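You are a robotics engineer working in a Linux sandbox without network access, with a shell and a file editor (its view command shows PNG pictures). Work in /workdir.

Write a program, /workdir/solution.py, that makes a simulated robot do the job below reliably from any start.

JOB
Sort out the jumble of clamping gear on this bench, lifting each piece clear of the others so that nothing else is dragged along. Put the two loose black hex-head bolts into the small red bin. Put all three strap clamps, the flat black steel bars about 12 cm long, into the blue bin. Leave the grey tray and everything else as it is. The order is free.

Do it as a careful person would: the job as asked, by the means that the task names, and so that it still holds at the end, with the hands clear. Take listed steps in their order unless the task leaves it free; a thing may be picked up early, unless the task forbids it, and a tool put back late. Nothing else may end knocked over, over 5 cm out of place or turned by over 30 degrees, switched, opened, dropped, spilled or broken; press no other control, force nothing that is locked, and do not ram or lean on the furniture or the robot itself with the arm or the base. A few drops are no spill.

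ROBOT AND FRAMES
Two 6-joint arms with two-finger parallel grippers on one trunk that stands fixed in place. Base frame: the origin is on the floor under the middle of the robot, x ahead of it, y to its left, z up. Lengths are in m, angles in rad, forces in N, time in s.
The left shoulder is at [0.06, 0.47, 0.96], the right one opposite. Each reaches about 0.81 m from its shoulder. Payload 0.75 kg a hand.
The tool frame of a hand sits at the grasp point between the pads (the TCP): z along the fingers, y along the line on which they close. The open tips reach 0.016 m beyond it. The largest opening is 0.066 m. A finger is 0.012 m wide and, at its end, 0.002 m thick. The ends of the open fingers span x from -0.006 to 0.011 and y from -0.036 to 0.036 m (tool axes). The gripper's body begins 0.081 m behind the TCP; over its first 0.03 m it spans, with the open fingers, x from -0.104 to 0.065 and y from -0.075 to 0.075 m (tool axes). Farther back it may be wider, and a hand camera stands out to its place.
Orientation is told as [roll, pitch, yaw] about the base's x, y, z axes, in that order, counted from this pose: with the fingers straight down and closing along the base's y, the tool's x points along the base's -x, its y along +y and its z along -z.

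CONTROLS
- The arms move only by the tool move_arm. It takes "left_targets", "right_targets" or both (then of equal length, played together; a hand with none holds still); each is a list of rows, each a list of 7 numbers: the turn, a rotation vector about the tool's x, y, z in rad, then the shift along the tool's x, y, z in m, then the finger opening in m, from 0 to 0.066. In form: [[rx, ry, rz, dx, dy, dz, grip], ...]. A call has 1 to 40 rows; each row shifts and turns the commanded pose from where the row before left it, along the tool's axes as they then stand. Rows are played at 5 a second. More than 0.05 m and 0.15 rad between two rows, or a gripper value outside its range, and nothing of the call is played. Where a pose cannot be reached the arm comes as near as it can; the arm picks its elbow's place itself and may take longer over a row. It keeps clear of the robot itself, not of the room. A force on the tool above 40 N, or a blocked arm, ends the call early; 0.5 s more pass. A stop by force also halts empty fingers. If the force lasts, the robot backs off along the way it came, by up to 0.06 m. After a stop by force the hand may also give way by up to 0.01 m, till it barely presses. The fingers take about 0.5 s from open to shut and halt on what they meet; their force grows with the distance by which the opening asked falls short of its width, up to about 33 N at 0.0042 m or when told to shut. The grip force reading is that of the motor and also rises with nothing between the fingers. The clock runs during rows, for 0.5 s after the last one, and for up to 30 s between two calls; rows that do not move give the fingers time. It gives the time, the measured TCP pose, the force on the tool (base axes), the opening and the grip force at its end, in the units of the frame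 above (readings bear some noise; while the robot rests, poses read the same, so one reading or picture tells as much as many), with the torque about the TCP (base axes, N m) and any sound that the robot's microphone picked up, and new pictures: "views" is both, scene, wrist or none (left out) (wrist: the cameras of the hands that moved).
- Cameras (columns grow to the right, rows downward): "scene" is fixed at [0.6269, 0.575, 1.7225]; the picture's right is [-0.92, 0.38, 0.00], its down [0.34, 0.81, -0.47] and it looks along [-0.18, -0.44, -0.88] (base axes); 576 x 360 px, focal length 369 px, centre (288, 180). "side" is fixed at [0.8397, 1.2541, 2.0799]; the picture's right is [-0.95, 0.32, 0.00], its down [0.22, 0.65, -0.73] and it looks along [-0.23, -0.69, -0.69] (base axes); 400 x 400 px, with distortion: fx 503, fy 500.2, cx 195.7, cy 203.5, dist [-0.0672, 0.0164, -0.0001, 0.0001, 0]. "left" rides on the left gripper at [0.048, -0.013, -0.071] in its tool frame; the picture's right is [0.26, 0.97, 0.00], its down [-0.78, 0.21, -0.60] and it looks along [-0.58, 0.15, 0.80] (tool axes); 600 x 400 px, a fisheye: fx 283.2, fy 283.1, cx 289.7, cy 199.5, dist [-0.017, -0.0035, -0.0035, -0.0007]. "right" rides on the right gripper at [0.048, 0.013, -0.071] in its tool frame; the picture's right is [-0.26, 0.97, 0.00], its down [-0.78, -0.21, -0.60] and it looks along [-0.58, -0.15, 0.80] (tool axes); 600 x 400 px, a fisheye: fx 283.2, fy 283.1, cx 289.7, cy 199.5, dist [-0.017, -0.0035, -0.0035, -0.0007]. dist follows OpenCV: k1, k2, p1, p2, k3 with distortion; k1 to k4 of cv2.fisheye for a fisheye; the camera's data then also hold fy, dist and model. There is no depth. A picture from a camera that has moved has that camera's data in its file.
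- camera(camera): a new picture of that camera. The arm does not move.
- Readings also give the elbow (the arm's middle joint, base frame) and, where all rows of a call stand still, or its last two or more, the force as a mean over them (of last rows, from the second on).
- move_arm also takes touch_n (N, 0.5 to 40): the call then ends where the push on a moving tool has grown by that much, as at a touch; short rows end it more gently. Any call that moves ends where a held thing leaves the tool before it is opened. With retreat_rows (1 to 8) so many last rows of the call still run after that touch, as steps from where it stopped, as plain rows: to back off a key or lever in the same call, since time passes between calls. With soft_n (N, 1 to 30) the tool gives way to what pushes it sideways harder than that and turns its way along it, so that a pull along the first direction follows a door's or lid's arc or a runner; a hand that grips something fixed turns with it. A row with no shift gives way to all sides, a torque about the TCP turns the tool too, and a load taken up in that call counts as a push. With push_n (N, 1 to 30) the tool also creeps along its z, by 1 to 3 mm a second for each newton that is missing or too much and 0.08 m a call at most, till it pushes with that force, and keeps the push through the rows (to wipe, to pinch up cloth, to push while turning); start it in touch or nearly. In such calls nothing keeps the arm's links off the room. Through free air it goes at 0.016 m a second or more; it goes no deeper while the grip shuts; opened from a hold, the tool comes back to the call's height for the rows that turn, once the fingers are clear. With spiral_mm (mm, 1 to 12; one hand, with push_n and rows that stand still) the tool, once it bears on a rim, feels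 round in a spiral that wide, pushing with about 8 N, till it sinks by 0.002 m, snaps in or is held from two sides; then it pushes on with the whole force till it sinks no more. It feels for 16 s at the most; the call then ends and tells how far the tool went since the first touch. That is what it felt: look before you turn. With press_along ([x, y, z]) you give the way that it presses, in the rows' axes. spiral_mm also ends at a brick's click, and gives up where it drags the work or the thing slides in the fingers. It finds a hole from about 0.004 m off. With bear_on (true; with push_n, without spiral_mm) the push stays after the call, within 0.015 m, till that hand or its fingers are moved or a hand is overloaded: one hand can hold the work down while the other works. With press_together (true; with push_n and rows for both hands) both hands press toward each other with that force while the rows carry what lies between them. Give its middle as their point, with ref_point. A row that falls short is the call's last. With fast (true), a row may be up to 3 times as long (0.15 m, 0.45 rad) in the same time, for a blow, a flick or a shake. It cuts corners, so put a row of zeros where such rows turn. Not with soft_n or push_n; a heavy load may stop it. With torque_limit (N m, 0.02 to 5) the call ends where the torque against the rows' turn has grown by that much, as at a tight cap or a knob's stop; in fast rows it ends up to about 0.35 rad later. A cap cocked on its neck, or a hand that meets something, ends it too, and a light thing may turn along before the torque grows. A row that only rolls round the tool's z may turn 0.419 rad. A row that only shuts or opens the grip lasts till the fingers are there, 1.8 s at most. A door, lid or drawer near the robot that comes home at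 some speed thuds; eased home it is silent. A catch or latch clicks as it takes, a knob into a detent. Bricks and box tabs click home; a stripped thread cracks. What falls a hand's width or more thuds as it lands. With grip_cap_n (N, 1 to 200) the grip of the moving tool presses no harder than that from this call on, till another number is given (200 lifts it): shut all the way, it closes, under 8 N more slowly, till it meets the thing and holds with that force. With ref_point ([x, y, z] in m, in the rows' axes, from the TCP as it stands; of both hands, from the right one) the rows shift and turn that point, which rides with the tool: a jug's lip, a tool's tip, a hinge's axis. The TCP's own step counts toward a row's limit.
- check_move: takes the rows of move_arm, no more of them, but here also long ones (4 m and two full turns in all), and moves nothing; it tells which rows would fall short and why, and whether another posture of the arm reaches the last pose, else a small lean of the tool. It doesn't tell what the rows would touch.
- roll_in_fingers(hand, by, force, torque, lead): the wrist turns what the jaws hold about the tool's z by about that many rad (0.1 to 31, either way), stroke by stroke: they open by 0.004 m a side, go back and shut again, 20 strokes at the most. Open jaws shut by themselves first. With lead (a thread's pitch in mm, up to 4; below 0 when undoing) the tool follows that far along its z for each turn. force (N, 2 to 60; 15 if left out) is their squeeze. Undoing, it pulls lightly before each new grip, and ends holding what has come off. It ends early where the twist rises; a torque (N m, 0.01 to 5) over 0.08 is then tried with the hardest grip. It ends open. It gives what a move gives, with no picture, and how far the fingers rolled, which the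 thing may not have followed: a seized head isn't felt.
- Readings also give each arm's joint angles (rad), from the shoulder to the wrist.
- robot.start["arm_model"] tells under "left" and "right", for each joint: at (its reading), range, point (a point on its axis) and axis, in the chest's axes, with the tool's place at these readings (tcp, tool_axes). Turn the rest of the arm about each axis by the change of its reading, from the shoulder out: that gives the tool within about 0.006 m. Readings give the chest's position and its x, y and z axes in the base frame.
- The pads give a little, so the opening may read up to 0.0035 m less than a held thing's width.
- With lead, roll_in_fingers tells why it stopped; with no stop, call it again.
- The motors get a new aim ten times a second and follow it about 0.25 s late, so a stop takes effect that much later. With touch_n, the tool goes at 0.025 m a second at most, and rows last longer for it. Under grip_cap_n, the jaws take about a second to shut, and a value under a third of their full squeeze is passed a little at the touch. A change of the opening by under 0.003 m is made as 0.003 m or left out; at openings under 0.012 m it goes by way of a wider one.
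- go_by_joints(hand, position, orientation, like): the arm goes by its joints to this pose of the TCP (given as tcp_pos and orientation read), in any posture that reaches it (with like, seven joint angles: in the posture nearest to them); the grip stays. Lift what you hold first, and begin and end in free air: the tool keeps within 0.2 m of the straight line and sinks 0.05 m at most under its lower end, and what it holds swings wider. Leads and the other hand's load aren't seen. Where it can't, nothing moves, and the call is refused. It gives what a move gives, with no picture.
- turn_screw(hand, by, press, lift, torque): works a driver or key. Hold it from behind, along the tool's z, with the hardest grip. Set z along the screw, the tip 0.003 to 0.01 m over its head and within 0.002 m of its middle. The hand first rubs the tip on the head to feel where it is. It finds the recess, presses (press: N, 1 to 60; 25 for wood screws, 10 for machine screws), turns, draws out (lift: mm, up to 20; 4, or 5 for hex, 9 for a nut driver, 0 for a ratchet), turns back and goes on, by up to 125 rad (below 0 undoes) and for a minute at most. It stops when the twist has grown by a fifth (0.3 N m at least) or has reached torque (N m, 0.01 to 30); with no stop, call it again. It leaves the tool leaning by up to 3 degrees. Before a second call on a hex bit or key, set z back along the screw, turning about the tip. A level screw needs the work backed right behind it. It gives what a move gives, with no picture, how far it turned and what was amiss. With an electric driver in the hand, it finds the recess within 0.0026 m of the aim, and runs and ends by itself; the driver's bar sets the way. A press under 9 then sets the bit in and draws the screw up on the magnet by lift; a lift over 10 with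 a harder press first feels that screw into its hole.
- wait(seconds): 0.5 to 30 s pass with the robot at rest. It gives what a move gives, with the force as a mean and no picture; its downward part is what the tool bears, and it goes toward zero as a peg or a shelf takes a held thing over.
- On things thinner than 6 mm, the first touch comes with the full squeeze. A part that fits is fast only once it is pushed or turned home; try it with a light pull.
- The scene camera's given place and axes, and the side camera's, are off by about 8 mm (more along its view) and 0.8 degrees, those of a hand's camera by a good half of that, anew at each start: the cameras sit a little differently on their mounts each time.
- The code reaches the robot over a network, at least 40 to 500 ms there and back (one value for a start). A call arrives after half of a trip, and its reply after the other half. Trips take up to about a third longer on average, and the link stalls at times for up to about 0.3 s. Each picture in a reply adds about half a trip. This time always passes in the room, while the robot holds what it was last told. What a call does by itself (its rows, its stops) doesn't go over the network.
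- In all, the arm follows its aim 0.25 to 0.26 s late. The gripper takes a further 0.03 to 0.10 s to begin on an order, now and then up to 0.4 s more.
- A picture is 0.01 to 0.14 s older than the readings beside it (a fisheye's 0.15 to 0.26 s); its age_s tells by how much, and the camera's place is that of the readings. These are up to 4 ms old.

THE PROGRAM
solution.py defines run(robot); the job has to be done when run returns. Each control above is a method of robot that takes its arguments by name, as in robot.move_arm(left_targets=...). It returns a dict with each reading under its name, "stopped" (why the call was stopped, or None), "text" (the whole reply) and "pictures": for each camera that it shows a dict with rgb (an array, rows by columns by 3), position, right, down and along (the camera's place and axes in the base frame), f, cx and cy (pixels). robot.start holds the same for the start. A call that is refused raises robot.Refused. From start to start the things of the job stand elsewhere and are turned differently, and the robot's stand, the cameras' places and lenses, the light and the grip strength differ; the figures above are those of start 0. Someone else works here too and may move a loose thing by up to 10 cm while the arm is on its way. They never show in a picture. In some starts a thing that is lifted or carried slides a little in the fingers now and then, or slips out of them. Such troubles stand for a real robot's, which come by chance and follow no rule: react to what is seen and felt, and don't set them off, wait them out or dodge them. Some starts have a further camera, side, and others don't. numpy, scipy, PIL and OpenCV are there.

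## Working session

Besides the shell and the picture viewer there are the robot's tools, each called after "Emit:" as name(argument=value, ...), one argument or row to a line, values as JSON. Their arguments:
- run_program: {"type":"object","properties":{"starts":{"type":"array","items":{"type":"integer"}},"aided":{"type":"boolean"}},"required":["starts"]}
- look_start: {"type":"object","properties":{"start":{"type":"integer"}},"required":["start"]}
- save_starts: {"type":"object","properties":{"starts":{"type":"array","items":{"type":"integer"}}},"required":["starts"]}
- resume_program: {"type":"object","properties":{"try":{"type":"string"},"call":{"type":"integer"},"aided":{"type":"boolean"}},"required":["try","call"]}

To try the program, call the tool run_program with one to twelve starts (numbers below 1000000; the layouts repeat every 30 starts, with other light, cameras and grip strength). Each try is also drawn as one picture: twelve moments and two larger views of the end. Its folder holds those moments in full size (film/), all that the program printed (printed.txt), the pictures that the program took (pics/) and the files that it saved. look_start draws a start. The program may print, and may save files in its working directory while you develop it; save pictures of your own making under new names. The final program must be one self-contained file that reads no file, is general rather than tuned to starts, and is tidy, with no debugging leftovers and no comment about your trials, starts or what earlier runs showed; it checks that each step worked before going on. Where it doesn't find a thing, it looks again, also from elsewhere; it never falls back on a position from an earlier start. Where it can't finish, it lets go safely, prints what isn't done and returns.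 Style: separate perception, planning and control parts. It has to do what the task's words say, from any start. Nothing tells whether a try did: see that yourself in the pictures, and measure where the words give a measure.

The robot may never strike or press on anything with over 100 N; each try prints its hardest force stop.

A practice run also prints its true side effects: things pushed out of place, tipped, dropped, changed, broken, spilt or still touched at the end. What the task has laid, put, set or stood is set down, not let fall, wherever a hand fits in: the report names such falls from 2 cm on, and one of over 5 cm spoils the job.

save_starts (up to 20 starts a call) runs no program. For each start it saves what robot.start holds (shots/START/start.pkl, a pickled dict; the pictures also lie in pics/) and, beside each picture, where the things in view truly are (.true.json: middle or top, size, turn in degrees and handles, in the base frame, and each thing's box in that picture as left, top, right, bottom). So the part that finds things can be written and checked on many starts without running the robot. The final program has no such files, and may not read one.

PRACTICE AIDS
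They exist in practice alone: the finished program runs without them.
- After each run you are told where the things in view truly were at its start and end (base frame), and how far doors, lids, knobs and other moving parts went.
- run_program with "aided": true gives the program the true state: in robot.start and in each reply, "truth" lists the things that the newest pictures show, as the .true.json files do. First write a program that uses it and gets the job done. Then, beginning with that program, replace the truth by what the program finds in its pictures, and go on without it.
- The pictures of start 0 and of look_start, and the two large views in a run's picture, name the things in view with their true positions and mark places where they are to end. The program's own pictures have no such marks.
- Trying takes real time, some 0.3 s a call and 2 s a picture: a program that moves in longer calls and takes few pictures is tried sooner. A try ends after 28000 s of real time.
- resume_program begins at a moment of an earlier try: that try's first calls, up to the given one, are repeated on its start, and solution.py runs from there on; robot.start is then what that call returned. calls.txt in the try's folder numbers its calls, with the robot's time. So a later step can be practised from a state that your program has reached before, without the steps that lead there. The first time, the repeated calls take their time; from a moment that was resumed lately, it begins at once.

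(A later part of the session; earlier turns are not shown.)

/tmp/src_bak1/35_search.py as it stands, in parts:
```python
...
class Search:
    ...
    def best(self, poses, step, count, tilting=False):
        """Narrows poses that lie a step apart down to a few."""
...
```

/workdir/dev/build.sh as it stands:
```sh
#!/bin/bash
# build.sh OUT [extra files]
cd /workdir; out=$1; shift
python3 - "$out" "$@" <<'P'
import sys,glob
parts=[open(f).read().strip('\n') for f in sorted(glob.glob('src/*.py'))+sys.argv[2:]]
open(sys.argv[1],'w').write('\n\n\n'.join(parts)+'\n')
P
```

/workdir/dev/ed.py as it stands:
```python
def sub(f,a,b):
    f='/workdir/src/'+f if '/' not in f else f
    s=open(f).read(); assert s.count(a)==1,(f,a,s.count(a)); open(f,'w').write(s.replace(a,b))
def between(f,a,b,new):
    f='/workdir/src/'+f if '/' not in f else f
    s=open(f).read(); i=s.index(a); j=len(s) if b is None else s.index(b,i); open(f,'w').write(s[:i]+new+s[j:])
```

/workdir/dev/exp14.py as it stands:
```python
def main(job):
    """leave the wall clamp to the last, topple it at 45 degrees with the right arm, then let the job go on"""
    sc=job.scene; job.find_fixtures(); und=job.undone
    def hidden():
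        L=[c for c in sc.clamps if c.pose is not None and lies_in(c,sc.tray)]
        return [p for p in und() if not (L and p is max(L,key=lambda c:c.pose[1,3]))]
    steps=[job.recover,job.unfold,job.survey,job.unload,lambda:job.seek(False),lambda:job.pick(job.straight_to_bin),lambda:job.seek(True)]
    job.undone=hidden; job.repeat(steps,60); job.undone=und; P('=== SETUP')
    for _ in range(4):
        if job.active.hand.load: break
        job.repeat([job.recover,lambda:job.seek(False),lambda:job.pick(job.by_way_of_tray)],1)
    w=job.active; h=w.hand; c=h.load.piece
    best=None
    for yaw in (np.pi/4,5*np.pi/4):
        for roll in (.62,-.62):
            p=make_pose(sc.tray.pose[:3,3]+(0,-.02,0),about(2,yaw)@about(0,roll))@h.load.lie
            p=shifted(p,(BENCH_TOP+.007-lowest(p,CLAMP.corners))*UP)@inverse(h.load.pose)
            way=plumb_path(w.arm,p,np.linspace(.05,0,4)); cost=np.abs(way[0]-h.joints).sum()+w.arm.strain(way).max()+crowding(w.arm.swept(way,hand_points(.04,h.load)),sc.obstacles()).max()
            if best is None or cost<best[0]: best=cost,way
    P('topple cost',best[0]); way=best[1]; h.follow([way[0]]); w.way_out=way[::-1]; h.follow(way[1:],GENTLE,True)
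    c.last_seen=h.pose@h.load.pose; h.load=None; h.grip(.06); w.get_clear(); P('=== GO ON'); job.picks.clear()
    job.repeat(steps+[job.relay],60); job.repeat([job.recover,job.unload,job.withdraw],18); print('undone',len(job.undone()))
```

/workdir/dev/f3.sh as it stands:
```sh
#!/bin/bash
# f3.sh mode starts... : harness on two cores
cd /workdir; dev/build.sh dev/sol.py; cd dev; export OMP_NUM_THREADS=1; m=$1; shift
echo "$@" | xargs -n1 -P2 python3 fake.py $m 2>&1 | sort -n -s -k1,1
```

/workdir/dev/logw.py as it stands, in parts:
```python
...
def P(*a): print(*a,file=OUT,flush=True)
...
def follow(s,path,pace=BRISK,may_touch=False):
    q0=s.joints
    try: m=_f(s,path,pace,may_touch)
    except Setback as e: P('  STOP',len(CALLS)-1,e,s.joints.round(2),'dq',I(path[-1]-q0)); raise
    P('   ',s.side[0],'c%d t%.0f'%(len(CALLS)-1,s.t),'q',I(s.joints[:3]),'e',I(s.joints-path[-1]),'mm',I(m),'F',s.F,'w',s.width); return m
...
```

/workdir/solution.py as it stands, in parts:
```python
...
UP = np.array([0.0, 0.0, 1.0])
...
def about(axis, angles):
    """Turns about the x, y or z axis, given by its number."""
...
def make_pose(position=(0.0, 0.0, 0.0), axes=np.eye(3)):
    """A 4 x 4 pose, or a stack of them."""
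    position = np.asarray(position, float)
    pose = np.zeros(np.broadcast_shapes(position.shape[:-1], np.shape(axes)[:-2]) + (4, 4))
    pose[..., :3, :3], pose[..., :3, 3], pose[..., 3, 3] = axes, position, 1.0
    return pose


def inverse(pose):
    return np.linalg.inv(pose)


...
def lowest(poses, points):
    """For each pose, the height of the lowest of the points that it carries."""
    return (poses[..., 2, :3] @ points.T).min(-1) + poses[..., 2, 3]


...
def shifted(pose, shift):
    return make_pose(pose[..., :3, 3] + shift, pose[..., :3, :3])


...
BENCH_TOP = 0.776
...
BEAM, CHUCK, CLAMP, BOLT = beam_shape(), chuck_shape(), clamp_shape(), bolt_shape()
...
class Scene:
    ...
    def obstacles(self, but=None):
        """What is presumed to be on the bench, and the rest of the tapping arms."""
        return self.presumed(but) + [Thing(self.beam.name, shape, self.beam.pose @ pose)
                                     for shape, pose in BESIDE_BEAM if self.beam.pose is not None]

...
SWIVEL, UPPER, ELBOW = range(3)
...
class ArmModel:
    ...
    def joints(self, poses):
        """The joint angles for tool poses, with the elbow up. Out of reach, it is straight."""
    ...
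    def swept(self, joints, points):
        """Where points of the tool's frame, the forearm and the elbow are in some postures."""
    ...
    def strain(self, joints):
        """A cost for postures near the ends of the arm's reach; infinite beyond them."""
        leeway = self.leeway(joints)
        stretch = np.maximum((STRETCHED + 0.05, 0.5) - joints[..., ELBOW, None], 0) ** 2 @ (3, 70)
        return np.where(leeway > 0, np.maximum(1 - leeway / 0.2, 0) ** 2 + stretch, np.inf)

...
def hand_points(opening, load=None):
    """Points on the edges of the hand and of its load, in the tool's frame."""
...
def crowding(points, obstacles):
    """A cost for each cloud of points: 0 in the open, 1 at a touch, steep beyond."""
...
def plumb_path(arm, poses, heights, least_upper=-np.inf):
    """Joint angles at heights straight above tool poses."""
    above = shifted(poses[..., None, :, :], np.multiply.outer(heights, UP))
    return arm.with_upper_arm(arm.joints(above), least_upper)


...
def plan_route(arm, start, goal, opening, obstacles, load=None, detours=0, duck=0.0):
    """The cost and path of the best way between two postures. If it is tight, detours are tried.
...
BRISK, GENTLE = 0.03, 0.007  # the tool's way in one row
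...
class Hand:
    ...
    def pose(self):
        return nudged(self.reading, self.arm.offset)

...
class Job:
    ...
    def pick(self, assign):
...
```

Emit:
run_program(
  starts=[20,29,5],
  aided=true,
)

```text
start 20: the program ran to its end; ended at 333 s after 124 calls; force stops 4, the hardest at 40 N; side effects: strap shown is still touched; picture: runs/060_start20/film.png
truly, at the start (base frame, m): long hex bolt middle [0.425, -0.085, 0.791], turned -120.0 degrees; reject bin middle [0.417, -0.258, 0.806], turned 19.0 degrees; long hex bolt middle [0.488, -0.08, 0.791], turned -70.0 degrees; strap clamp middle [0.474, 0.097, 0.799], turned 180.0 degrees; parts bin middle [0.588, 0.293, 0.812], turned -3.0 degrees; strap clamp middle [0.425, 0.024, 0.799], turned -90.0 degrees; strap clamp middle [0.488, 0.024, 0.799], turned -90.0 degrees; report tray middle [0.455, -0.01, 0.793], turned -90.0 degrees; first bench front tapping arm elbow middle [0.559, -0.105, 1.24], turned to -0.0 degrees (shut -64.0, open 236.0); first bench front tapping arm gas spring rod middle [0.504, -0.016, 1.283], turned to -0.0 degrees (shut -80.0, open 80.0); first bench front tapping arm lower bar middle [0.343, 0.0, 1.335], turned to -0.0 degrees (shut 9.0, open -56.0); empty tap holder middle [0.445, 0.39, 0.813], turned 180.0 degrees; empty tap holder middle [0.04, 0.149, 1.273], turned -180.0 degrees; first bench front tapping arm chuck middle [0.04, 0.149, 1.31], turned to -0.0 degrees (shut 0.0, open 360.0); first bench front tapping arm gas spring middle [0.413, 0.029, 1.385], slid to -0.0 (shut -0.12, open 0.12); first bench front tapping arm housing middle [0.707, 0.145, 1.095], turned to 0.0 degrees (shut -110.0, open 110.0)
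truly, at the end (base frame, m): long hex bolt middle [0.427, -0.274, 0.791], turned -169.0 degrees; reject bin middle [0.417, -0.258, 0.806], turned 19.0 degrees; long hex bolt middle [0.409, -0.24, 0.791], turned -1.0 degrees; strap clamp middle [0.466, 0.06, 0.842], turned -179.0 degrees; parts bin middle [0.588, 0.293, 0.812], turned -3.0 degrees; strap clamp middle [0.563, 0.265, 0.799], turned -103.0 degrees; strap clamp middle [0.613, 0.259, 0.799], turned -83.0 degrees; report tray middle [0.456, -0.009, 0.793], turned -90.0 degrees; empty tap holder middle [0.445, 0.39, 0.813], turned 180.0 degrees; shop rag middle [0.667, -0.001, 0.787], its own corners [[0.715, 0.032, 0.777], [0.635, -0.011, 0.777], [0.57, -0.04, 0.777], [0.742, -0.05, 0.777]], 49% lying open; first bench left drawer middle [0.5, 0.216, 0.602], slid to 0.0 (shut 0.0, open 0.38); shop rag middle [0.667, -0.209, 0.789], its own corners [[0.706, -0.14, 0.787], [0.62, -0.192, 0.777], [0.695, -0.28, 0.777], [0.611, -0.197, 0.777]], 40% lying open; first bench front tapping arm housing middle [0.707, 0.145, 1.095], turned to 0.0 degrees (shut -110.0, open 110.0); first bench right drawer middle [0.5, -0.216, 0.602], slid to 0.0 (shut 0.0, open 0.38); first bench front tapping arm power switch middle [0.783, 0.28, 1.19], turned to 0.0 degrees (shut 0.0, open 90.0); first bench front tapping arm elbow middle [0.559, -0.105, 1.24], turned to -0.0 degrees (shut -64.0, open 236.0)
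truly, parts that move: first bench front tapping arm elbow turns from -64 (shut) to 236 (open) degrees: -0 at the start, -0 to -0 on the way, -0 at the end; first bench front tapping arm gas spring rod turns from -80 (shut) to 80 (open) degrees: -0 at the start, -0 to -0 on the way, -0 at the end; first bench front tapping arm lower bar turns from 9 (shut) to -56 (open) degrees: -0 at the start, -0 to -0 on the way, -0 at the end; first bench front tapping arm chuck turns from 0 (shut) to 360 (open) degrees: -0 at the start, -0 to -0 on the way, -0 at the end; first bench front tapping arm gas spring slides from -120 (shut) to 120 (open) mm: -0 at the start, -0 to -0 on the way, -0 at the end; first bench front tapping arm housing turns from -110 (shut) to 110 (open) degrees: 0 at the start, 0 to 0 on the way, 0 at the end; first bench rear tapping arm housing turns from -110 (shut) to 110 (open) degrees: 0 at the start, 0 to 0 on the way, 0 at the end; first bench left drawer slides from 0 (shut) to 380 (open) mm: 0 at the start, 0 to 0 on the way, 0 at the end
^^^^^^^^^
  File "solution.py", line 2105, in play
    raise (ForceStop if "force" in trouble else Setback)(trouble)
<run_path>.ForceStop: stopped in row 5 (right hand): the force on the tool passed its limit at 40 N (the readings are from after the stop); the commanded pose is now the measured one

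start 29: the program ran to its end; ended at 341 s after 124 calls; force stops 4, the hardest at 40 N; side effects: strap shown is still touched; picture: runs/060_start29/film.png
truly, at the start (base frame, m): long hex bolt middle [0.425, -0.135, 0.791], turned -120.0 degrees; reject bin middle [0.457, -0.431, 0.806], turned -157.0 degrees; long hex bolt middle [0.488, -0.13, 0.791], turned -70.0 degrees; strap clamp middle [0.474, 0.047, 0.799], turned 180.0 degrees; parts bin middle [0.655, 0.144, 0.812], turned 11.0 degrees; strap clamp middle [0.425, -0.026, 0.799], turned -90.0 degrees; strap clamp middle [0.488, -0.026, 0.799], turned -90.0 degrees; first bench front tapping arm lower bar middle [0.343, -0.05, 1.335], turned to -0.0 degrees (shut 9.0, open -56.0); empty tap holder middle [0.04, 0.098, 1.273], turned 180.0 degrees; first bench front tapping arm gas spring rod middle [0.504, -0.066, 1.283], turned to -0.0 degrees (shut -80.0, open 80.0); first bench front tapping arm chuck middle [0.04, 0.098, 1.31], turned to -0.0 degrees (shut 0.0, open 360.0); first bench front tapping arm elbow middle [0.559, -0.155, 1.24], turned to -0.0 degrees (shut -64.0, open 236.0); first bench front tapping arm gas spring middle [0.413, -0.021, 1.385], slid to -0.0 (shut -0.12, open 0.12); first bench front tapping arm upper bar middle [0.346, -0.051, 1.431], turned to -0.0 degrees (shut -61.0, open 14.0); report tray middle [0.455, -0.06, 0.793], turned -90.0 degrees; empty tap holder middle [0.445, 0.34, 0.813], turned 180.0 degrees
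truly, at the end (base frame, m): long hex bolt middle [0.444, -0.408, 0.792], turned -156.0 degrees; reject bin middle [0.457, -0.431, 0.806], turned -157.0 degrees; long hex bolt middle [0.467, -0.449, 0.792], turned -138.0 degrees; strap clamp middle [0.465, 0.021, 0.835], turned -178.0 degrees; parts bin middle [0.655, 0.144, 0.812], turned 11.0 degrees; strap clamp middle [0.68, 0.175, 0.799], turned -60.0 degrees; strap clamp middle [0.628, 0.165, 0.799], turned -71.0 degrees; report tray middle [0.456, -0.058, 0.793], turned -90.0 degrees; empty tap holder middle [0.445, 0.34, 0.813], turned 180.0 degrees; shop rag middle [0.667, -0.051, 0.787], its own corners [[0.715, -0.018, 0.777], [0.635, -0.061, 0.777], [0.57, -0.09, 0.777], [0.742, -0.1, 0.777]], 49% lying open; first bench left drawer middle [0.5, 0.166, 0.602], slid to 0.0 (shut 0.0, open 0.38); shop rag middle [0.667, -0.259, 0.789], its own corners [[0.706, -0.19, 0.787], [0.62, -0.243, 0.777], [0.695, -0.331, 0.777], [0.611, -0.248, 0.777]], 40% lying open; first bench front tapping arm housing middle [0.707, 0.095, 1.095], turned to 0.0 degrees (shut -110.0, open 110.0); first bench right drawer middle [0.5, -0.266, 0.602], slid to 0.0 (shut 0.0, open 0.38); adjustable wrench middle [0.787, -0.227, 0.784], turned -140.0 degrees; first bench front tapping arm elbow middle [0.559, -0.155, 1.24], turned to -0.0 degrees (shut -64.0, open 236.0)
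truly, parts that move: first bench front tapping arm lower bar turns from 9 (shut) to -56 (open) degrees: -0 at the start, -0 to -0 on the way, -0 at the end; first bench front tapping arm gas spring rod turns from -80 (shut) to 80 (open) degrees: -0 at the start, -0 to -0 on the way, -0 at the end; first bench front tapping arm chuck turns from 0 (shut) to 360 (open) degrees: -0 at the start, -0 to -0 on the way, -0 at the end; first bench front tapping arm elbow turns from -64 (shut) to 236 (open) degrees: -0 at the start, -0 to -0 on the way, -0 at the end; first bench front tapping arm gas spring slides from -120 (shut) to 120 (open) mm: -0 at the start, -0 to -0 on the way, -0 at the end; first bench front tapping arm upper bar turns from -61 (shut) to 14 (open) degrees: -0 at the start, -0 to -0 on the way, -0 at the end; first bench rear tapping arm housing turns from -110 (shut) to 110 (open) degrees: 0 at the start, 0 to 0 on the way, 0 at the end; first bench right drawer slides from 0 (shut) to 380 (open) mm: 0 at the start, 0 to 0 on the way, 0 at the end
^^^^^^^^^
  File "solution.py", line 2105, in play
    raise (ForceStop if "force" in trouble else Setback)(trouble)
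<run_path>.ForceStop: stopped in row 6 (right hand): the force on the tool passed its limit at 40 N (the readings are from after the stop); the commanded pose is now the measured one

start 5: the program ran to its end; ended at 418 s after 133 calls; force stops 4, the hardest at 40 N; side effects: strap shown is still touched; strap shown does not stay where it was left; picture: runs/060_start5/film.png
truly, at the start (base frame, m): long hex bolt middle [0.275, -0.035, 0.791], turned -120.0 degrees; reject bin middle [0.348, -0.196, 0.806], turned 114.0 degrees; long hex bolt middle [0.338, -0.03, 0.791], turned -70.0 degrees; strap clamp middle [0.324, 0.147, 0.799], turned 180.0 degrees; parts bin middle [0.598, 0.275, 0.812], turned -86.0 degrees; strap clamp middle [0.275, 0.074, 0.799], turned -90.0 degrees; strap clamp middle [0.338, 0.074, 0.799], turned -90.0 degrees; first bench rear tapping arm housing middle [0.52, -0.52, 1.095], turned to 0.0 degrees (shut -110.0, open 110.0); first bench front tapping arm housing middle [0.557, 0.195, 1.095], turned to 0.0 degrees (shut -110.0, open 110.0); first bench rear tapping arm gas spring rod middle [0.279, -0.655, 1.285], turned to -0.0 degrees (shut -80.0, open 80.0); first bench front tapping arm gas spring rod middle [0.354, 0.034, 1.283], turned to -0.0 degrees (shut -80.0, open 80.0); empty tap holder middle [0.295, 0.44, 0.813], turned 180.0 degrees; first bench front tapping arm power switch middle [0.633, 0.33, 1.19], turned to 0.0 degrees (shut 0.0, open 90.0); first bench rear tapping arm power switch middle [0.618, -0.399, 1.19], turned to 0.0 degrees (shut 0.0, open 90.0); report tray middle [0.305, 0.04, 0.793], turned -90.0 degrees; first bench front tapping arm lower bar middle [0.193, 0.05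, 1.335], turned to -0.0 degrees (shut 9.0, open -56.0)
truly, at the end (base frame, m): long hex bolt middle [0.37, -0.181, 0.792], turned -84.0 degrees; reject bin middle [0.344, -0.194, 0.806], turned 117.0 degrees; long hex bolt middle [0.323, -0.205, 0.792], turned -53.0 degrees; strap clamp middle [0.316, 0.116, 0.844], turned -176.0 degrees; parts bin middle [0.585, 0.275, 0.812], turned -84.0 degrees; strap clamp middle [0.538, 0.269, 0.799], turned -67.0 degrees; strap clamp middle [0.574, 0.269, 0.799], turned -75.0 degrees; report tray middle [0.305, 0.041, 0.793], turned -90.0 degrees; empty tap holder middle [0.295, 0.44, 0.813], turned 180.0 degrees; shop rag middle [0.517, 0.049, 0.787], its own corners [[0.565, 0.082, 0.777], [0.485, 0.039, 0.777], [0.42, 0.01, 0.777], [0.592, 0.0, 0.777]], 49% lying open; shop rag middle [0.517, -0.159, 0.789], its own corners [[0.556, -0.09, 0.787], [0.47, -0.142, 0.777], [0.545, -0.23, 0.777], [0.461, -0.147, 0.777]], 40% lying open; first bench front tapping arm housing middle [0.557, 0.195, 1.095], turned to 0.0 degrees (shut -110.0, open 110.0); first bench front tapping arm power switch middle [0.633, 0.33, 1.19], turned to 0.0 degrees (shut 0.0, open 90.0); adjustable wrench middle [0.637, -0.127, 0.784], turned -140.0 degrees; first bench front tapping arm elbow middle [0.409, -0.055, 1.24], turned to -0.0 degrees (shut -64.0, open 236.0); first bench front tapping arm gas spring rod middle [0.354, 0.034, 1.283], turned to -0.0 degrees (shut -80.0, open 80.0)
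truly, parts that move: first bench rear tapping arm housing turns from -110 (shut) to 110 (open) degrees: 0 at the start, 0 to 0 on the way, 0 at the end; first bench front tapping arm housing turns from -110 (shut) to 110 (open) degrees: 0 at the start, 0 to 0 on the way, 0 at the end; first bench rear tapping arm gas spring rod turns from -80 (shut) to 80 (open) degrees: -0 at the start, -0 to -0 on the way, -0 at the end; first bench front tapping arm gas spring rod turns from -80 (shut) to 80 (open) degrees: -0 at the start, -0 to -0 on the way, -0 at the end; first bench front tapping arm power switch turns from 0 (shut) to 90 (open) degrees: 0 at the start, 0 to 0 on the way, 0 at the end; first bench rear tapping arm power switch turns from 0 (shut) to 90 (open) degrees: 0 at the start, 0 to 0 on the way, 0 at the end; first bench front tapping arm lower bar turns from 9 (shut) to -56 (open) degrees: -0 at the start, -0 to -0 on the way, -0 at the end; first bench right drawer slides from 0 (shut) to 380 (open) mm: 0 at the start, 0 to 0 on the way, 0 at the end
^^^^^^^^^
  File "solution.py", line 2105, in play
    raise (ForceStop if "force" in trouble else Setback)(trouble)
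<run_path>.ForceStop: stopped in row 5 (right hand): the force on the tool passed its limit at 40 N (the readings are from after the stop); the commanded pose is now the measured one
```

```bash
cd /workdir; export OMP_NUM_THREADS=1; PYTHONPATH=dev:$PYTHONPATH python3 - <<'P'
from ed import *
f='/workdir/dev/exp14.py'
sub(f,"lambda:job.pick(job.by_way_of_tray)],1)","lambda:job.pick(job.straight_to_bin)],1)")
between(f,"    for yaw in","    c.last_seen=","""    for yaw,roll,dy in itertools.product((np.pi/4,5*np.pi/4),(.62,-.62),(-.02,0,.02)):
        p=make_pose(sc.tray.pose[:3,3]+(-.01,dy,0),about(2,yaw)@about(0,roll))@h.load.lie
        p=shifted(p,(BENCH_TOP+.007-lowest(p,CLAMP.corners))*UP)@inverse(h.load.pose)
        way=plumb_path(w.arm,p,np.linspace(.06,0,4),h.joints[UPPER]); cost=w.arm.strain(way).max()+crowding(w.arm.swept(way,hand_points(.04,h.load)),sc.obstacles()).max()+20*dy
        if cost<30:
            rc,route=plan_route(w.arm,h.joints,way[0],h.width,sc.obstacles(),h.load)
            if best is None or cost+rc<best[0]: best=cost+rc,way,route
    P('topple cost',best[0]); way=best[1]; h.follow(best[2]); w.way_out=way[::-1]; h.follow(way[1:],GENTLE,True)
""")
P
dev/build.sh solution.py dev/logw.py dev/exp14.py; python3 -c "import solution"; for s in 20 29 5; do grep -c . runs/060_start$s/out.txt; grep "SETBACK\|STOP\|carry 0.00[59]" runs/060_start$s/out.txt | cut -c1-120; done
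```

```text
178
  STOP 124 stopped in row 5 (right hand): the force on the tool passed its limit at 40 N (the readings are from after th
175
  STOP 124 stopped in row 6 (right hand): the force on the tool passed its limit at 40 N (the readings are from after th
199
  STOP 133 stopped in row 5 (right hand): the force on the tool passed its limit at 40 N (the readings are from after th
```

Emit:
run_program(
  starts=[20,29,5],
  aided=true,
)

```text
start 20: the program ran to its end; ended at 425 s after 157 calls; force stops 0; side effects: none; picture: runs/061_start20/film.png
truly, at the start (base frame, m): long hex bolt middle [0.425, -0.085, 0.791], turned -120.0 degrees; reject bin middle [0.417, -0.258, 0.806], turned 19.0 degrees; long hex bolt middle [0.488, -0.08, 0.791], turned -70.0 degrees; strap clamp middle [0.474, 0.097, 0.799], turned 180.0 degrees; parts bin middle [0.588, 0.293, 0.812], turned -3.0 degrees; strap clamp middle [0.425, 0.024, 0.799], turned -90.0 degrees; strap clamp middle [0.488, 0.024, 0.799], turned -90.0 degrees; report tray middle [0.455, -0.01, 0.793], turned -90.0 degrees; first bench front tapping arm elbow middle [0.559, -0.105, 1.24], turned to -0.0 degrees (shut -64.0, open 236.0); first bench front tapping arm gas spring rod middle [0.504, -0.016, 1.283], turned to -0.0 degrees (shut -80.0, open 80.0); first bench front tapping arm lower bar middle [0.343, 0.0, 1.335], turned to -0.0 degrees (shut 9.0, open -56.0); empty tap holder middle [0.445, 0.39, 0.813], turned 180.0 degrees; empty tap holder middle [0.04, 0.149, 1.273], turned -180.0 degrees; first bench front tapping arm chuck middle [0.04, 0.149, 1.31], turned to -0.0 degrees (shut 0.0, open 360.0); first bench front tapping arm gas spring middle [0.413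, 0.029, 1.385], slid to -0.0 (shut -0.12, open 0.12); first bench front tapping arm housing middle [0.707, 0.145, 1.095], turned to 0.0 degrees (shut -110.0, open 110.0)
truly, at the end (base frame, m): long hex bolt middle [0.427, -0.274, 0.791], turned -169.0 degrees; reject bin middle [0.417, -0.258, 0.806], turned 19.0 degrees; long hex bolt middle [0.412, -0.241, 0.791], turned 12.0 degrees; strap clamp middle [0.537, 0.308, 0.797], turned -99.0 degrees; parts bin middle [0.588, 0.293, 0.812], turned -3.0 degrees; strap clamp middle [0.564, 0.263, 0.799], turned -112.0 degrees; strap clamp middle [0.619, 0.317, 0.799], turned -93.0 degrees; empty tap holder middle [0.445, 0.39, 0.813], turned 180.0 degrees; setting block middle [0.675, -0.34, 0.802], turned -132.0 degrees; first bench rear tapping arm housing middle [0.67, -0.57, 1.095], turned to 0.0 degrees (shut -110.0, open 110.0); shop rag middle [0.667, -0.209, 0.789], its own corners [[0.706, -0.14, 0.787], [0.62, -0.192, 0.777], [0.695, -0.28, 0.777], [0.611, -0.197, 0.777]], 40% lying open; first bench right drawer middle [0.5, -0.216, 0.602], slid to 0.0 (shut 0.0, open 0.38); first bench left drawer middle [0.5, 0.216, 0.602], slid to 0.0 (shut 0.0, open 0.38); first bench front tapping arm housing middle [0.708, 0.145, 1.095], turned to 0.1 degrees (shut -110.0, open 110.0); first bench rear tapping arm power switch middle [0.768, -0.449, 1.19], turned to 0.0 degrees (shut 0.0, open 90.0); adjustable wrench middle [0.787, -0.177, 0.784], turned -140.0 degrees
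truly, parts that move: first bench front tapping arm elbow turns from -64 (shut) to 236 (open) degrees: -0 at the start, -0 to -0 on the way, -0 at the end; first bench front tapping arm gas spring rod turns from -80 (shut) to 80 (open) degrees: -0 at the start, -0 to -0 on the way, -0 at the end; first bench front tapping arm lower bar turns from 9 (shut) to -56 (open) degrees: -0 at the start, -0 to -0 on the way, -0 at the end; first bench front tapping arm chuck turns from 0 (shut) to 360 (open) degrees: -0 at the start, -0 to -0 on the way, -0 at the end; first bench front tapping arm gas spring slides from -120 (shut) to 120 (open) mm: -0 at the start, -0 to -0 on the way, -0 at the end; first bench front tapping arm housing turns from -110 (shut) to 110 (open) degrees: 0 at the start, 0 to 0.1 on the way, 0.1 at the end; first bench rear tapping arm housing turns from -110 (shut) to 110 (open) degrees: 0 at the start, 0 to 0 on the way, 0 at the end; first bench left drawer slides from 0 (shut) to 380 (open) mm: 0 at the start, 0 to 0 on the way, 0 at the end
undone 0

start 29: the program ran to its end; ended at 378 s after 123 calls; force stops 0; side effects: none; picture: runs/061_start29/film.png
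truly, at the start (base frame, m): long hex bolt middle [0.425, -0.135, 0.791], turned -120.0 degrees; reject bin middle [0.457, -0.431, 0.806], turned -157.0 degrees; long hex bolt middle [0.488, -0.13, 0.791], turned -70.0 degrees; strap clamp middle [0.474, 0.047, 0.799], turned 180.0 degrees; parts bin middle [0.655, 0.144, 0.812], turned 11.0 degrees; strap clamp middle [0.425, -0.026, 0.799], turned -90.0 degrees; strap clamp middle [0.488, -0.026, 0.799], turned -90.0 degrees; first bench front tapping arm lower bar middle [0.343, -0.05, 1.335], turned to -0.0 degrees (shut 9.0, open -56.0); empty tap holder middle [0.04, 0.098, 1.273], turned 180.0 degrees; first bench front tapping arm gas spring rod middle [0.504, -0.066, 1.283], turned to -0.0 degrees (shut -80.0, open 80.0); first bench front tapping arm chuck middle [0.04, 0.098, 1.31], turned to -0.0 degrees (shut 0.0, open 360.0); first bench front tapping arm elbow middle [0.559, -0.155, 1.24], turned to -0.0 degrees (shut -64.0, open 236.0); first bench front tapping arm gas spring middle [0.413, -0.021, 1.385], slid to -0.0 (shut -0.12, open 0.12); first bench front tapping arm upper bar middle [0.346, -0.051, 1.431], turned to -0.0 degrees (shut -61.0, open 14.0); report tray middle [0.455, -0.06, 0.793], turned -90.0 degrees; empty tap holder middle [0.445, 0.34, 0.813], turned 180.0 degrees
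truly, at the end (base frame, m): long hex bolt middle [0.45, -0.407, 0.792], turned -157.0 degrees; reject bin middle [0.459, -0.43, 0.806], turned -158.0 degrees; long hex bolt middle [0.469, -0.448, 0.792], turned -137.0 degrees; strap clamp middle [0.472, 0.024, 0.799], turned 179.0 degrees; parts bin middle [0.652, 0.144, 0.812], turned 11.0 degrees; strap clamp middle [0.63, 0.14, 0.799], turned -69.0 degrees; strap clamp middle [0.658, 0.17, 0.799], turned -61.0 degrees; report tray middle [0.456, -0.061, 0.793], turned -90.0 degrees; shop rag middle [0.667, -0.051, 0.787], its own corners [[0.715, -0.018, 0.777], [0.635, -0.061, 0.777], [0.57, -0.09, 0.777], [0.742, -0.1, 0.777]], 49% lying open; setting block middle [0.675, -0.39, 0.802], turned -132.0 degrees; shop rag middle [0.667, -0.259, 0.789], its own corners [[0.706, -0.19, 0.787], [0.62, -0.243, 0.777], [0.695, -0.331, 0.777], [0.611, -0.248, 0.777]], 40% lying open; first bench rear tapping arm housing middle [0.67, -0.62, 1.095], turned to 0.0 degrees (shut -110.0, open 110.0); first bench right drawer middle [0.5, -0.266, 0.602], slid to 0.0 (shut 0.0, open 0.38); first bench left drawer middle [0.5, 0.166, 0.602], slid to 0.0 (shut 0.0, open 0.38); first bench front tapping arm housing middle [0.707, 0.095, 1.095], turned to 0.0 degrees (shut -110.0, open 110.0); first bench front tapping arm elbow middle [0.559, -0.155, 1.24], turned to -0.0 degrees (shut -64.0, open 236.0)
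truly, parts that move: first bench front tapping arm lower bar turns from 9 (shut) to -56 (open) degrees: -0 at the start, -0 to -0 on the way, -0 at the end; first bench front tapping arm gas spring rod turns from -80 (shut) to 80 (open) degrees: -0 at the start, -0 to -0 on the way, -0 at the end; first bench front tapping arm chuck turns from 0 (shut) to 360 (open) degrees: -0 at the start, -0 to -0 on the way, -0 at the end; first bench front tapping arm elbow turns from -64 (shut) to 236 (open) degrees: -0 at the start, -0 to -0 on the way, -0 at the end; first bench front tapping arm gas spring slides from -120 (shut) to 120 (open) mm: -0 at the start, -0 to -0 on the way, -0 at the end; first bench front tapping arm upper bar turns from -61 (shut) to 14 (open) degrees: -0 at the start, -0 to -0 on the way, -0 at the end; first bench rear tapping arm housing turns from -110 (shut) to 110 (open) degrees: 0 at the start, 0 to 0 on the way, 0 at the end; first bench right drawer slides from 0 (shut) to 380 (open) mm: 0 at the start, 0 to 0 on the way, 0 at the end
Setback: the strap clamp slipped out
~^^^^^^^^^^^^^^^^^^^^^^^
  File "solution.py", line 2053, in follow
    self.play(self.rows_along(postures))
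    ~~~~~~~~~^^^^^^^^^^^^^^^^^^^^^^^^^^^
  File "solution.py", line 2103, in play
    raise Setback(f"the {self.load.piece.name} slipped out")
<run_path>.Setback: the strap clamp slipped out

start 5: the program ran to its end; ended at 706 s after 181 calls; force stops 0; side effects: none; picture: runs/061_start5/film.png
truly, at the start (base frame, m): long hex bolt middle [0.275, -0.035, 0.791], turned -120.0 degrees; reject bin middle [0.348, -0.196, 0.806], turned 114.0 degrees; long hex bolt middle [0.338, -0.03, 0.791], turned -70.0 degrees; strap clamp middle [0.324, 0.147, 0.799], turned 180.0 degrees; parts bin middle [0.598, 0.275, 0.812], turned -86.0 degrees; strap clamp middle [0.275, 0.074, 0.799], turned -90.0 degrees; strap clamp middle [0.338, 0.074, 0.799], turned -90.0 degrees; first bench rear tapping arm housing middle [0.52, -0.52, 1.095], turned to 0.0 degrees (shut -110.0, open 110.0); first bench front tapping arm housing middle [0.557, 0.195, 1.095], turned to 0.0 degrees (shut -110.0, open 110.0); first bench rear tapping arm gas spring rod middle [0.279, -0.655, 1.285], turned to -0.0 degrees (shut -80.0, open 80.0); first bench front tapping arm gas spring rod middle [0.354, 0.034, 1.283], turned to -0.0 degrees (shut -80.0, open 80.0); empty tap holder middle [0.295, 0.44, 0.813], turned 180.0 degrees; first bench front tapping arm power switch middle [0.633, 0.33, 1.19], turned to 0.0 degrees (shut 0.0, open 90.0); first bench rear tapping arm power switch middle [0.618, -0.399, 1.19], turned to 0.0 degrees (shut 0.0, open 90.0); report tray middle [0.305, 0.04, 0.793], turned -90.0 degrees; first bench front tapping arm lower bar middle [0.193, 0.05, 1.335], turned to -0.0 degrees (shut 9.0, open -56.0)
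truly, at the end (base frame, m): long hex bolt middle [0.327, -0.203, 0.792], turned 135.0 degrees; reject bin middle [0.345, -0.196, 0.806], turned 115.0 degrees; long hex bolt middle [0.371, -0.192, 0.792], turned -49.0 degrees; strap clamp middle [0.531, 0.264, 0.799], turned 112.0 degrees; parts bin middle [0.594, 0.274, 0.812], turned -85.0 degrees; strap clamp middle [0.623, 0.269, 0.799], turned -61.0 degrees; strap clamp middle [0.575, 0.269, 0.799], turned -64.0 degrees; setting block middle [0.525, -0.29, 0.802], turned -132.0 degrees; shop rag middle [0.517, -0.159, 0.789], its own corners [[0.556, -0.09, 0.787], [0.47, -0.142, 0.777], [0.545, -0.23, 0.777], [0.461, -0.147, 0.777]], 40% lying open; empty tap holder middle [0.295, 0.44, 0.813], turned 180.0 degrees; first bench rear tapping arm housing middle [0.52, -0.52, 1.095], turned to 0.0 degrees (shut -110.0, open 110.0); adjustable wrench middle [0.637, -0.127, 0.784], turned -140.0 degrees; first bench rear tapping arm power switch middle [0.618, -0.399, 1.19], turned to 0.0 degrees (shut 0.0, open 90.0); first bench front tapping arm power switch middle [0.633, 0.33, 1.19], turned to 0.0 degrees (shut 0.0, open 90.0); first bench front tapping arm elbow middle [0.409, -0.055, 1.24], turned to -0.0 degrees (shut -64.0, open 236.0); first bench front tapping arm housing middle [0.557, 0.195, 1.095], turned to 0.0 degrees (shut -110.0, open 110.0)
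truly, parts that move: first bench rear tapping arm housing turns from -110 (shut) to 110 (open) degrees: 0 at the start, 0 to 0 on the way, 0 at the end; first bench front tapping arm housing turns from -110 (shut) to 110 (open) degrees: 0 at the start, 0 to 0 on the way, 0 at the end; first bench rear tapping arm gas spring rod turns from -80 (shut) to 80 (open) degrees: -0 at the start, -0 to -0 on the way, -0 at the end; first bench front tapping arm gas spring rod turns from -80 (shut) to 80 (open) degrees: -0 at the start, -0 to -0 on the way, -0 at the end; first bench front tapping arm power switch turns from 0 (shut) to 90 (open) degrees: 0 at the start, 0 to 0 on the way, 0 at the end; first bench rear tapping arm power switch turns from 0 (shut) to 90 (open) degrees: 0 at the start, 0 to 0 on the way, 0 at the end; first bench front tapping arm lower bar turns from 9 (shut) to -56 (open) degrees: -0 at the start, -0 to -0 on the way, -0 at the end; first bench right drawer slides from 0 (shut) to 380 (open) mm: 0 at the start, 0 to 0 on the way, 0 at the end
undone 0
```

```bash
cd /workdir; cp dev/safe_053.py solution.py; for s in 20 5; do echo == $s; sed -n '/=== GO ON/,$p' runs/061_start$s/out.txt | grep -v "^    [lr] \|cand" | cut -c1-150; done; echo == 29; sed -n '/=== SETUP/,$p' runs/061_start29/out.txt | grep -v "cand\|File\|~~" | cut -c1-150 | head -40
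```

```text
== 20
=== GO ON
FACE [459 -13 776]
  look 30 c123 [396  18 918] [ -1   5   2 -47  25  29] tray:0.89 red :0.84 1.5s
FACE [459 -13 776]
  look 31 c125 [410 119 943] [  2   4   5 -41  11  43] tray:0.88 1.5s
PLACE s0 [453 -29 788] 49 z[-0. -1. -0.]
TAKE s0 [453 -29 788] 49 z[-0. -1. -0.] cost 6.8 [50 17  0] lean [ 0.31 -0.24]
  look 32 c128 [463 -12 878] [  1   5   5 -42  24  35] tray:0.88 s0:0.94 1.7s
  look 33 c130 [468 -14 834] [  2   4   5 -41  25  38] tray:0.87 s0:0.92 1.6s
LOSE s0
DELIVER blue bin
  look 34 c134 [467 -13 844] [  1   4   5 -40  26  37] tray:0.90 1.4s
      carry 0.0 21.6 to [618 294 835] 77 z[-0.07 -1.   -0.01]
  look 35 c136 [703 175 901] [  1   4   5 -40  26  37]  1.9s
      carry 0.0 19.7 to [560 297 837] 67 z[-0.06 -0.98  0.17]
  look 36 c138 [574 326 896] [  4   7   5 -27   7  34] blue:0.87 2.1s
      carry 0.0 17.2 to [560 297 837] 67 z[-0.06 -0.98  0.16]
PLACE s0 [559 295 788] 67 z[ 0. -1.  0.]
LOSE s0
  look 37 c151 [573 322 902] [  3   8   5 -27   2  32] tray:0.53 blue:0.85 s1:0.67 s2:0.85 5.0s
FACE [589 296 776]
  look 38 c154 [579 325 926] [  1   5   2 -41   6  19] blue:0.83 s1:0.73 s2:0.79 2.0s
FACE [589 296 776]
  look 39 c156 [517 287 918] [  0   5   0 -42   5  29] blue:0.85 s1:0.66 s2:0.63 1.6s
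PLACE s0 [539 317 796] -99
END 973s real 157s cpu
== 5
=== GO ON
FACE [305  25 776]
  look 32 c131 [242  49 927] [  0  -5  -1  28 -54 -72] tray:0.94 red :0.73 2.6s
FACE [305  25 776]
  look 33 c133 [323  92 926] [ -1  -3  -4  37 -48 -72] tray:0.84 red :0.74 1.9s
PLACE s0 [289  16 788] 46 z[ 0. -1. -0.]
TAKE s0 [289  16 788] 46 z[ 0. -1. -0.] cost 2.3 [56 17  0] lean [0. 0.]
  look 34 c137 [287  17 884] [ -2  -4   2  27  21 -53] tray:0.83 s0:0.87 2.1s
  look 35 c139 [288  13 825] [ -1  -4   1  28  21 -56] tray:0.83 s0:0.88 1.6s
LOSE s0
DELIVER tray
  look 36 c143 [286  15 847] [ -1  -4   1  28  21 -56] tray:0.81 1.7s
      carry 0.0 4.7 to [267  36 789] -70 z[ 0. -1. -0.]
  look 37 c145 [268  41 884] [  0  -5   1  15  18 -55] tray:0.78 2.5s
      carry 0.0 3.3 to [268  36 789] -71 z[ 0. -1. -0.]
PLACE s0 [268  36 788] -71 z[ 0. -1.  0.]
  look 38 c154 [268  39 881] [  0  -5   1  10  17 -55] tray:0.80 s0:0.79 1.6s
TAKE s0 [267  37 789] -71 z[-0. -1.  0.] cost 2.6 [50 17  0] lean [0.42 0.12]
  look 39 c158 [264  43 881] [ -4  -4  -3  29 -59 -81] tray:0.90 s0:0.86 1.4s
  look 40 c160 [265  42 829] [ -5  -4  -3  27 -61 -85] tray:0.84 s0:0.85 1.5s
LOSE s0
DELIVER blue bin
  look 41 c164 [272  43 846] [ -4  -4  -4  30 -66 -85]  1.6s
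      carry 0.0 21.9 to [535 271 830] -66 z[ 0. -1. -0.]
  look 42 c166 [401 317 926] [ -5  -3  -2  35 -48 -89] tray:0.81 1.5s
      carry 0.0 21.5 to [535 270 830] -66 z[ 0. -1. -0.]
  look 43 c168 [531 275 876] [ -6  -4  -4  52 -37 -80] tray:0.80 s1:0.71 2.1s
      carry 0.0 21.1 to [535 270 830] -66 z[-0. -1. -0.]
PLACE s0 [540 270 788] -65 z[ 0. -1.  0.]
PUSHED blue bin [-3 -1] 0.76 -> 0.87
LOSE s0
PLACE s0 [527 265 797] -68
  look 44 c180 [533 276 888] [ -6  -4  -5  55 -36 -78] tray:0.80 blue:0.87 s0:0.74 s1:0.70 s2:0.62 3.7s
END 1582s real 433s cpu
== 29
=== SETUP
    r c99 t304 q [ 147  423 1494] e [-3  3 -6  3  7  1] mm [ 1 -1  0] F 9 w 0.0657
TAKE s0 [475  49 797] 0 cost 3.7 [32  7 17] lean [0.43 0.  ]
    l c101 t313 q [-908  930  916] e [-6 -4  4 10 -5 -3] mm [-1 -2  2] F 8 w 0.0657
  look 27 c102 [463  43 878] [ -1  -6   1   7 -41 -81] tray:0.84 s0:0.84 1.5s
    l c103 t315 q [-907  980  929] e [-1 -1  0  0 -2 -2] mm [ 0 -1  1] F 8 w 0.0317
  look 28 c104 [468  46 848] [ -1  -6   1   8 -36 -82] tray:0.87 s0:0.81 1.4s
    l c105 t318 q [-907 1013  946] e [ 0  0 -6 -7  4  1] mm [ 0 -1  2] F 8 w 0.0317
LOSE s0
    l c107 t320 q [-907 1020  906] e [  0   8 -10  -6   9  -4] mm [-1  0 -2] F 27 w 0.0197
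    l c108 t322 q [-928 1062  828] e [ -2   8 -11  -4  10   5] mm [-1 -1 -1] F 31 w 0.0197
    l c109 t323 q [-927 1060  845] e [ 0 -2  2 -2 -7 -1] mm [ 0 -1  0] F 13 w 0.0197
    l c110 t324 q [-926 1063  851] e [ 0 -3  5  3 -8 -6] mm [ 1 -1  1] F 6 w 0.0197
    l c111 t325 q [-926 1069  842] e [ 1 -4 -7 -2  0  2] mm [ 1 -2  4] F 30 w 0.0197
    l c112 t326 q [-928 1067  849] e [ -1 -11  -2   9  -5  -4] mm [ 2 -3  8] F 20 w 0.0197
    l c113 t327 q [-928 1068  849] e [-1  1  0  4 -2 -4] mm [0 0 0] F 9 w 0.0197
PLACE s0 [479  25 796] 0
    l c115 t330 q [-926 1017  800] e [ 1  2 -8 -2  8  2] mm [0 0 1] F 10 w 0.0307
TAKE s0 [479  25 796] 0 cost 0.4 [44 21  0] lean [0.43 0.  ]
    l c116 t362 q [-924 1020  751] e [  2  -9  11   5 -11  -5] mm [1 1 3] F 15 w 0.0657
  look 29 c117 [474  26 879] [  0  -6   1  10 -36 -83] tray:0.85 s0:0.83 2.0s
    l c118 t364 q [-929 1058  780] e [-2  1 -4  4  3 -5] mm [ 0 -1  1] F 8 w 0.0437
  look 30 c119 [471  24 848] [  0  -6   1  11 -35 -85] tray:0.87 s0:0.82 1.7s
    l c120 t367 q [-928 1106  822] e [-1 -5 11  4 -7 -3] mm [-1  1  0] F 8 w 0.0437
LOSE s0
  STOP 122 the strap clamp slipped out [-0.93  1.11  0.66  0.36  1.24  2.05] dq [  -6    0 -184  -45  259  105]
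SETBACK the strap clamp slipped out
topple cost 0.9412526262804839
  STOP 123 the strap clamp slipped out [-1.12  1.15  0.6   0.7   1.11  0.77] dq [ -189    51   -54   338  -126 -1282]
Traceback (most recent call last):
<run_path>.Setback: the strap clamp slipped out

END 910s real 178s cpu
```

```bash
cd /workdir; export OMP_NUM_THREADS=1; dev/build.sh dev/sol.py; diff dev/safe_053.py dev/sol.py | grep '^>' | cut -c3-; awk 'length>100' dev/sol.py; wc -l dev/sol.py
```

```text
def raised_path(arm, corners, points, obstacles, leans, tiers):
    """The way through some postures, raised to one of the tiers above all that is on the bench.
    layers = np.tile(path[:, None, None], (1, len(leans), len(tiers), 1))
    ramps = np.maximum(0.024 - 0.5 * gone, tiers[0] - levels[-1] - 0.25 * to_go).clip(0)
    heights = np.maximum(tiers - np.outer(ramps, (1, 0, 0)), levels[:, None])
def plan_route(arm, start, goal, opening, obstacles, load=None, detours=0, duck=0.0):
    """The cost and path of the best way between two postures. If it is tight, detours are tried.

    duck is how much lower than usual the hand travels.
    """
            path = raised_path(arm, corners, points, obstacles, leans, CARRY_HEIGHTS - duck)
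# Where a piece goes, how many are to follow it, and the arm that is to take it out again, if any.
Goal = collections.namedtuple("Goal", "container to_follow taker", defaults=(0, None))
def ways_down(arm, load, container, lanes, top, floor, least_upper):
    spots = container.pose @ make_pose(lanes[:, 2:5] * (1, 1, 0), about(2, lanes[:, 4]))
    levels = np.maximum(top - np.where(dip > 0, dip, 0.057) * progress, floor)
    leans = lean + entry_lean * (levels - floor) / (top - floor)
def costs_of_taking(arm, poses):
    """How hard an arm finds it to take a piece at each of the poses: far off, or crosswise."""
    outward = (poses[:, :3, 3] - arm.shoulder) * (1, 1, 0)
    alignment = np.abs((unit(outward) * poses[:, :3, 0]).sum(1))
    return 30 * np.maximum(np.linalg.norm(outward, axis=1) - 0.4, 0) + 8 * (1 - alignment)

def place_options(arm, start, load, width, goal, obstacles, top, floor):
    """Ways down into a container, with their costs and those that they leave to later steps.

    The pieces to follow no longer count for a way at whose top the hand has arrived.
    lanes = lanes_in(goal.container.shape, np.ptp(carry(load.lie, load.shape.corners), axis=0))
    least_upper = least_upper_for(load.shape, start)
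    ways = ways_down(arm, load, goal.container, lanes, top, floor, least_upper)
    left_over = costs_left_over(keys, lane_of[kept], costs, goal.to_follow)
    left_over = (left_over + 1.2) * np.minimum(change[kept] / 0.6, 1)
    if goal.taker:
        left_over += costs_of_taking(goal.taker, arm.tool_pose(ways[kept, -1]) @ load.pose)
    return costs, left_over, ways[kept]
def plan_carry(arm, start, load, width, goal, obstacles, detours=0, duck=0.0):
    """The best Carry that brings a load to its Goal, or None.
    Only where the container's floor has no room is the load laid on what is there already.
            if thing.shape is load.shape and lies_in(thing, goal.container)]
            arm, start, load, width, goal, obstacles, CARRY_HEIGHTS[0] - duck, floor)
                cost, route = plan_route(
                    arm, start, ways[i, 0], width, obstacles, load, detours, duck)
def up_to_rim(arm, route, load, container):
    corners = carry(inverse(container.pose) @ poses @ load.pose, load.shape.corners)
    near = np.argmax((np.abs(corners[..., :2]) - container.shape.half).max(-1).min(-1) < 0.025)
    if shape.heavy and deepest > bottom:  # standing on its edge, it rises above the tray's rim
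        tips += list(top - (0.016, 0.01, 0.007))
def plan_grasp(arm, now, piece, goal, obstacles, failed):
    """The grasp that serves best for the whole way of a piece to its Goal, or None."""
        if plan := plan_carry(arm, lifted, grasp.load, grasp.width, goal, obstacles):
    def way_to(self, goal):
        """A Carry for the load. One that has slid down may have to pass lower under the beam."""
        hand, obstacles = self.hand, self.scene.obstacles()
        for duck in (0.0, 0.005, 0.009):
            if plan := plan_carry(self.arm, hand.joints, hand.load, hand.width, goal, obstacles,
                                  detours=60, duck=duck):
                return plan
        raise Setback(f"there is no way into the {goal.container.name}")

    def approach(self, goal):
        hand, arm, container = self.hand, self.arm, goal.container
            if container.pose is None:
                raise Setback(f"the {container.name} is not where it was seen before")
            plan = self.way_to(goal)
            hand.follow(up_to_rim(arm, plan.route, hand.load, container))
        raise Setback(f"the hand did not get over the {container.name}")
    def deliver(self, goal):
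        """Sets the load down in a container, and looks at it."""
        hand, way = self.hand, self.approach(goal)
            raise Setback(f"the way down into the {goal.container.name} is blocked")
MOST_RELAYS = 4
        self.active, self.goal, self.set_back = self.workers[0], None, False
        self.picks, self.searches, self.relays = collections.Counter(), collections.Counter(), 0
    def straight_to_bin(self, piece):
        """The arms that may take a piece to its bin, with the better one first, and its Goal."""
        to_follow = sum(other.shape is piece.shape for other in self.undone()) - 1
        target = self.targets[piece]
        return self.workers_near(target.pose[:3, 3]), Goal(target, to_follow)

    def by_way_of_tray(self, piece):
        """The same for laying it out in the tray, ready for the arm that is nearer to its bin."""
        near, far = self.workers_near(self.targets[piece].pose[:3, 3])
        return (far, near), Goal(self.scene.tray, taker=near.arm)

    def choose(self, assign):
        """The piece to take next, with its arm, grasp and Goal: high ones first, then far ones."""
                workers, goal = assign(piece)
                worker, obstacles = workers[choice], self.scene.obstacles(piece)
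                grasp = plan_grasp(worker.arm, worker.hand.joints, piece, goal, obstacles,
                                   self.failed[piece])
                    options.append((order, worker, piece, grasp, goal))
    def pick(self, assign):
        if not (chosen := self.choose(assign)):
        worker, piece, grasp, self.goal = chosen
    def relay(self):
        """Takes up a piece that no arm can bring to its bin from where it lies."""
        self.relays += 1
        return (self.relays <= MOST_RELAYS and self.scene.tray.pose is not None
                and self.pick(self.by_way_of_tray))

        """Brings the held piece to its Goal; failing that, back into the tray or just down."""
            worker.deliver(self.goal)
            worker.deliver(Goal(self.scene.tray))
        self.repeat([self.recover, self.unfold, self.survey, self.unload,
                     lambda: self.seek(thorough=False), lambda: self.pick(self.straight_to_bin),
                     lambda: self.seek(thorough=True), self.relay], MOST_STEPS)
2529 dev/sol.py
```

```bash
cd /workdir; timeout 570 dev/f3.sh slide 65 0 17 8 28 | cut -c1-220
```

```text
0 chuck 50 beam 15,23 q3 0.55 bin 1 pc 8 lean 0.75 tilt 0.13  1>4 0>3 4 0>5 2>3 2>3 slides 7 55s
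8 chuck 50 beam 24,26 q3 0.40 bin 1 pc 2 lean 0.78 tilt 0.19  5>11 1>7 4 3 2>5 2>3 2>3 slides 4 35s
17 chuck 50 beam 2,21 q3 0.53 bin 1 pc -3 lean 0.99 tilt 0.13  1>8 0>7 4 0>9 2>3 2>3 slides 6 169s
28 chuck 50 beam 11,17 q3 0.61 bin 1 pc 1 lean 0.52 tilt 0.13  0>6 0>5 4 0>6 2>4 2>3 slides 6 131s
65 chuck 22 beam 5,22 q3 1.13 bin -3 pc 2 lean 1.10 tilt 0.26  2>16 1>12 4 0>22 2>3 2>3 slides 4 212s
```

```bash
cd /workdir; dev/build.sh solution.py; cp solution.py dev/safe_062.py; cp -r src dev/src_062; python3 -c "import solution"; md5sum solution.py; cat dev/inbin.py
```

```text
ca6694a30ef8d3ed3c841daa7ab0562b  solution.py
import numpy as np,sys
# line: start  red x y yaw  b b  blue x y yaw  c c c
for l in sys.stdin:
    v=list(map(float,l.split())); out=[]
    for (x,y,a),pts,half in ((v[1:4],v[4:8],(.051,.066)),(v[8:11],v[11:17],(.0785,.106))):
        a=np.radians(a); R=np.array([[np.cos(a),-np.sin(a)],[np.sin(a),np.cos(a)]])
        out.append(((half-np.abs((np.reshape(pts,(-1,2))-(x,y))@R)).min(1)*1e3).round().astype(int).tolist())
    print(int(v[0]),'mm inside the nearest wall: bolts',out[0],'clamps',out[1])
```

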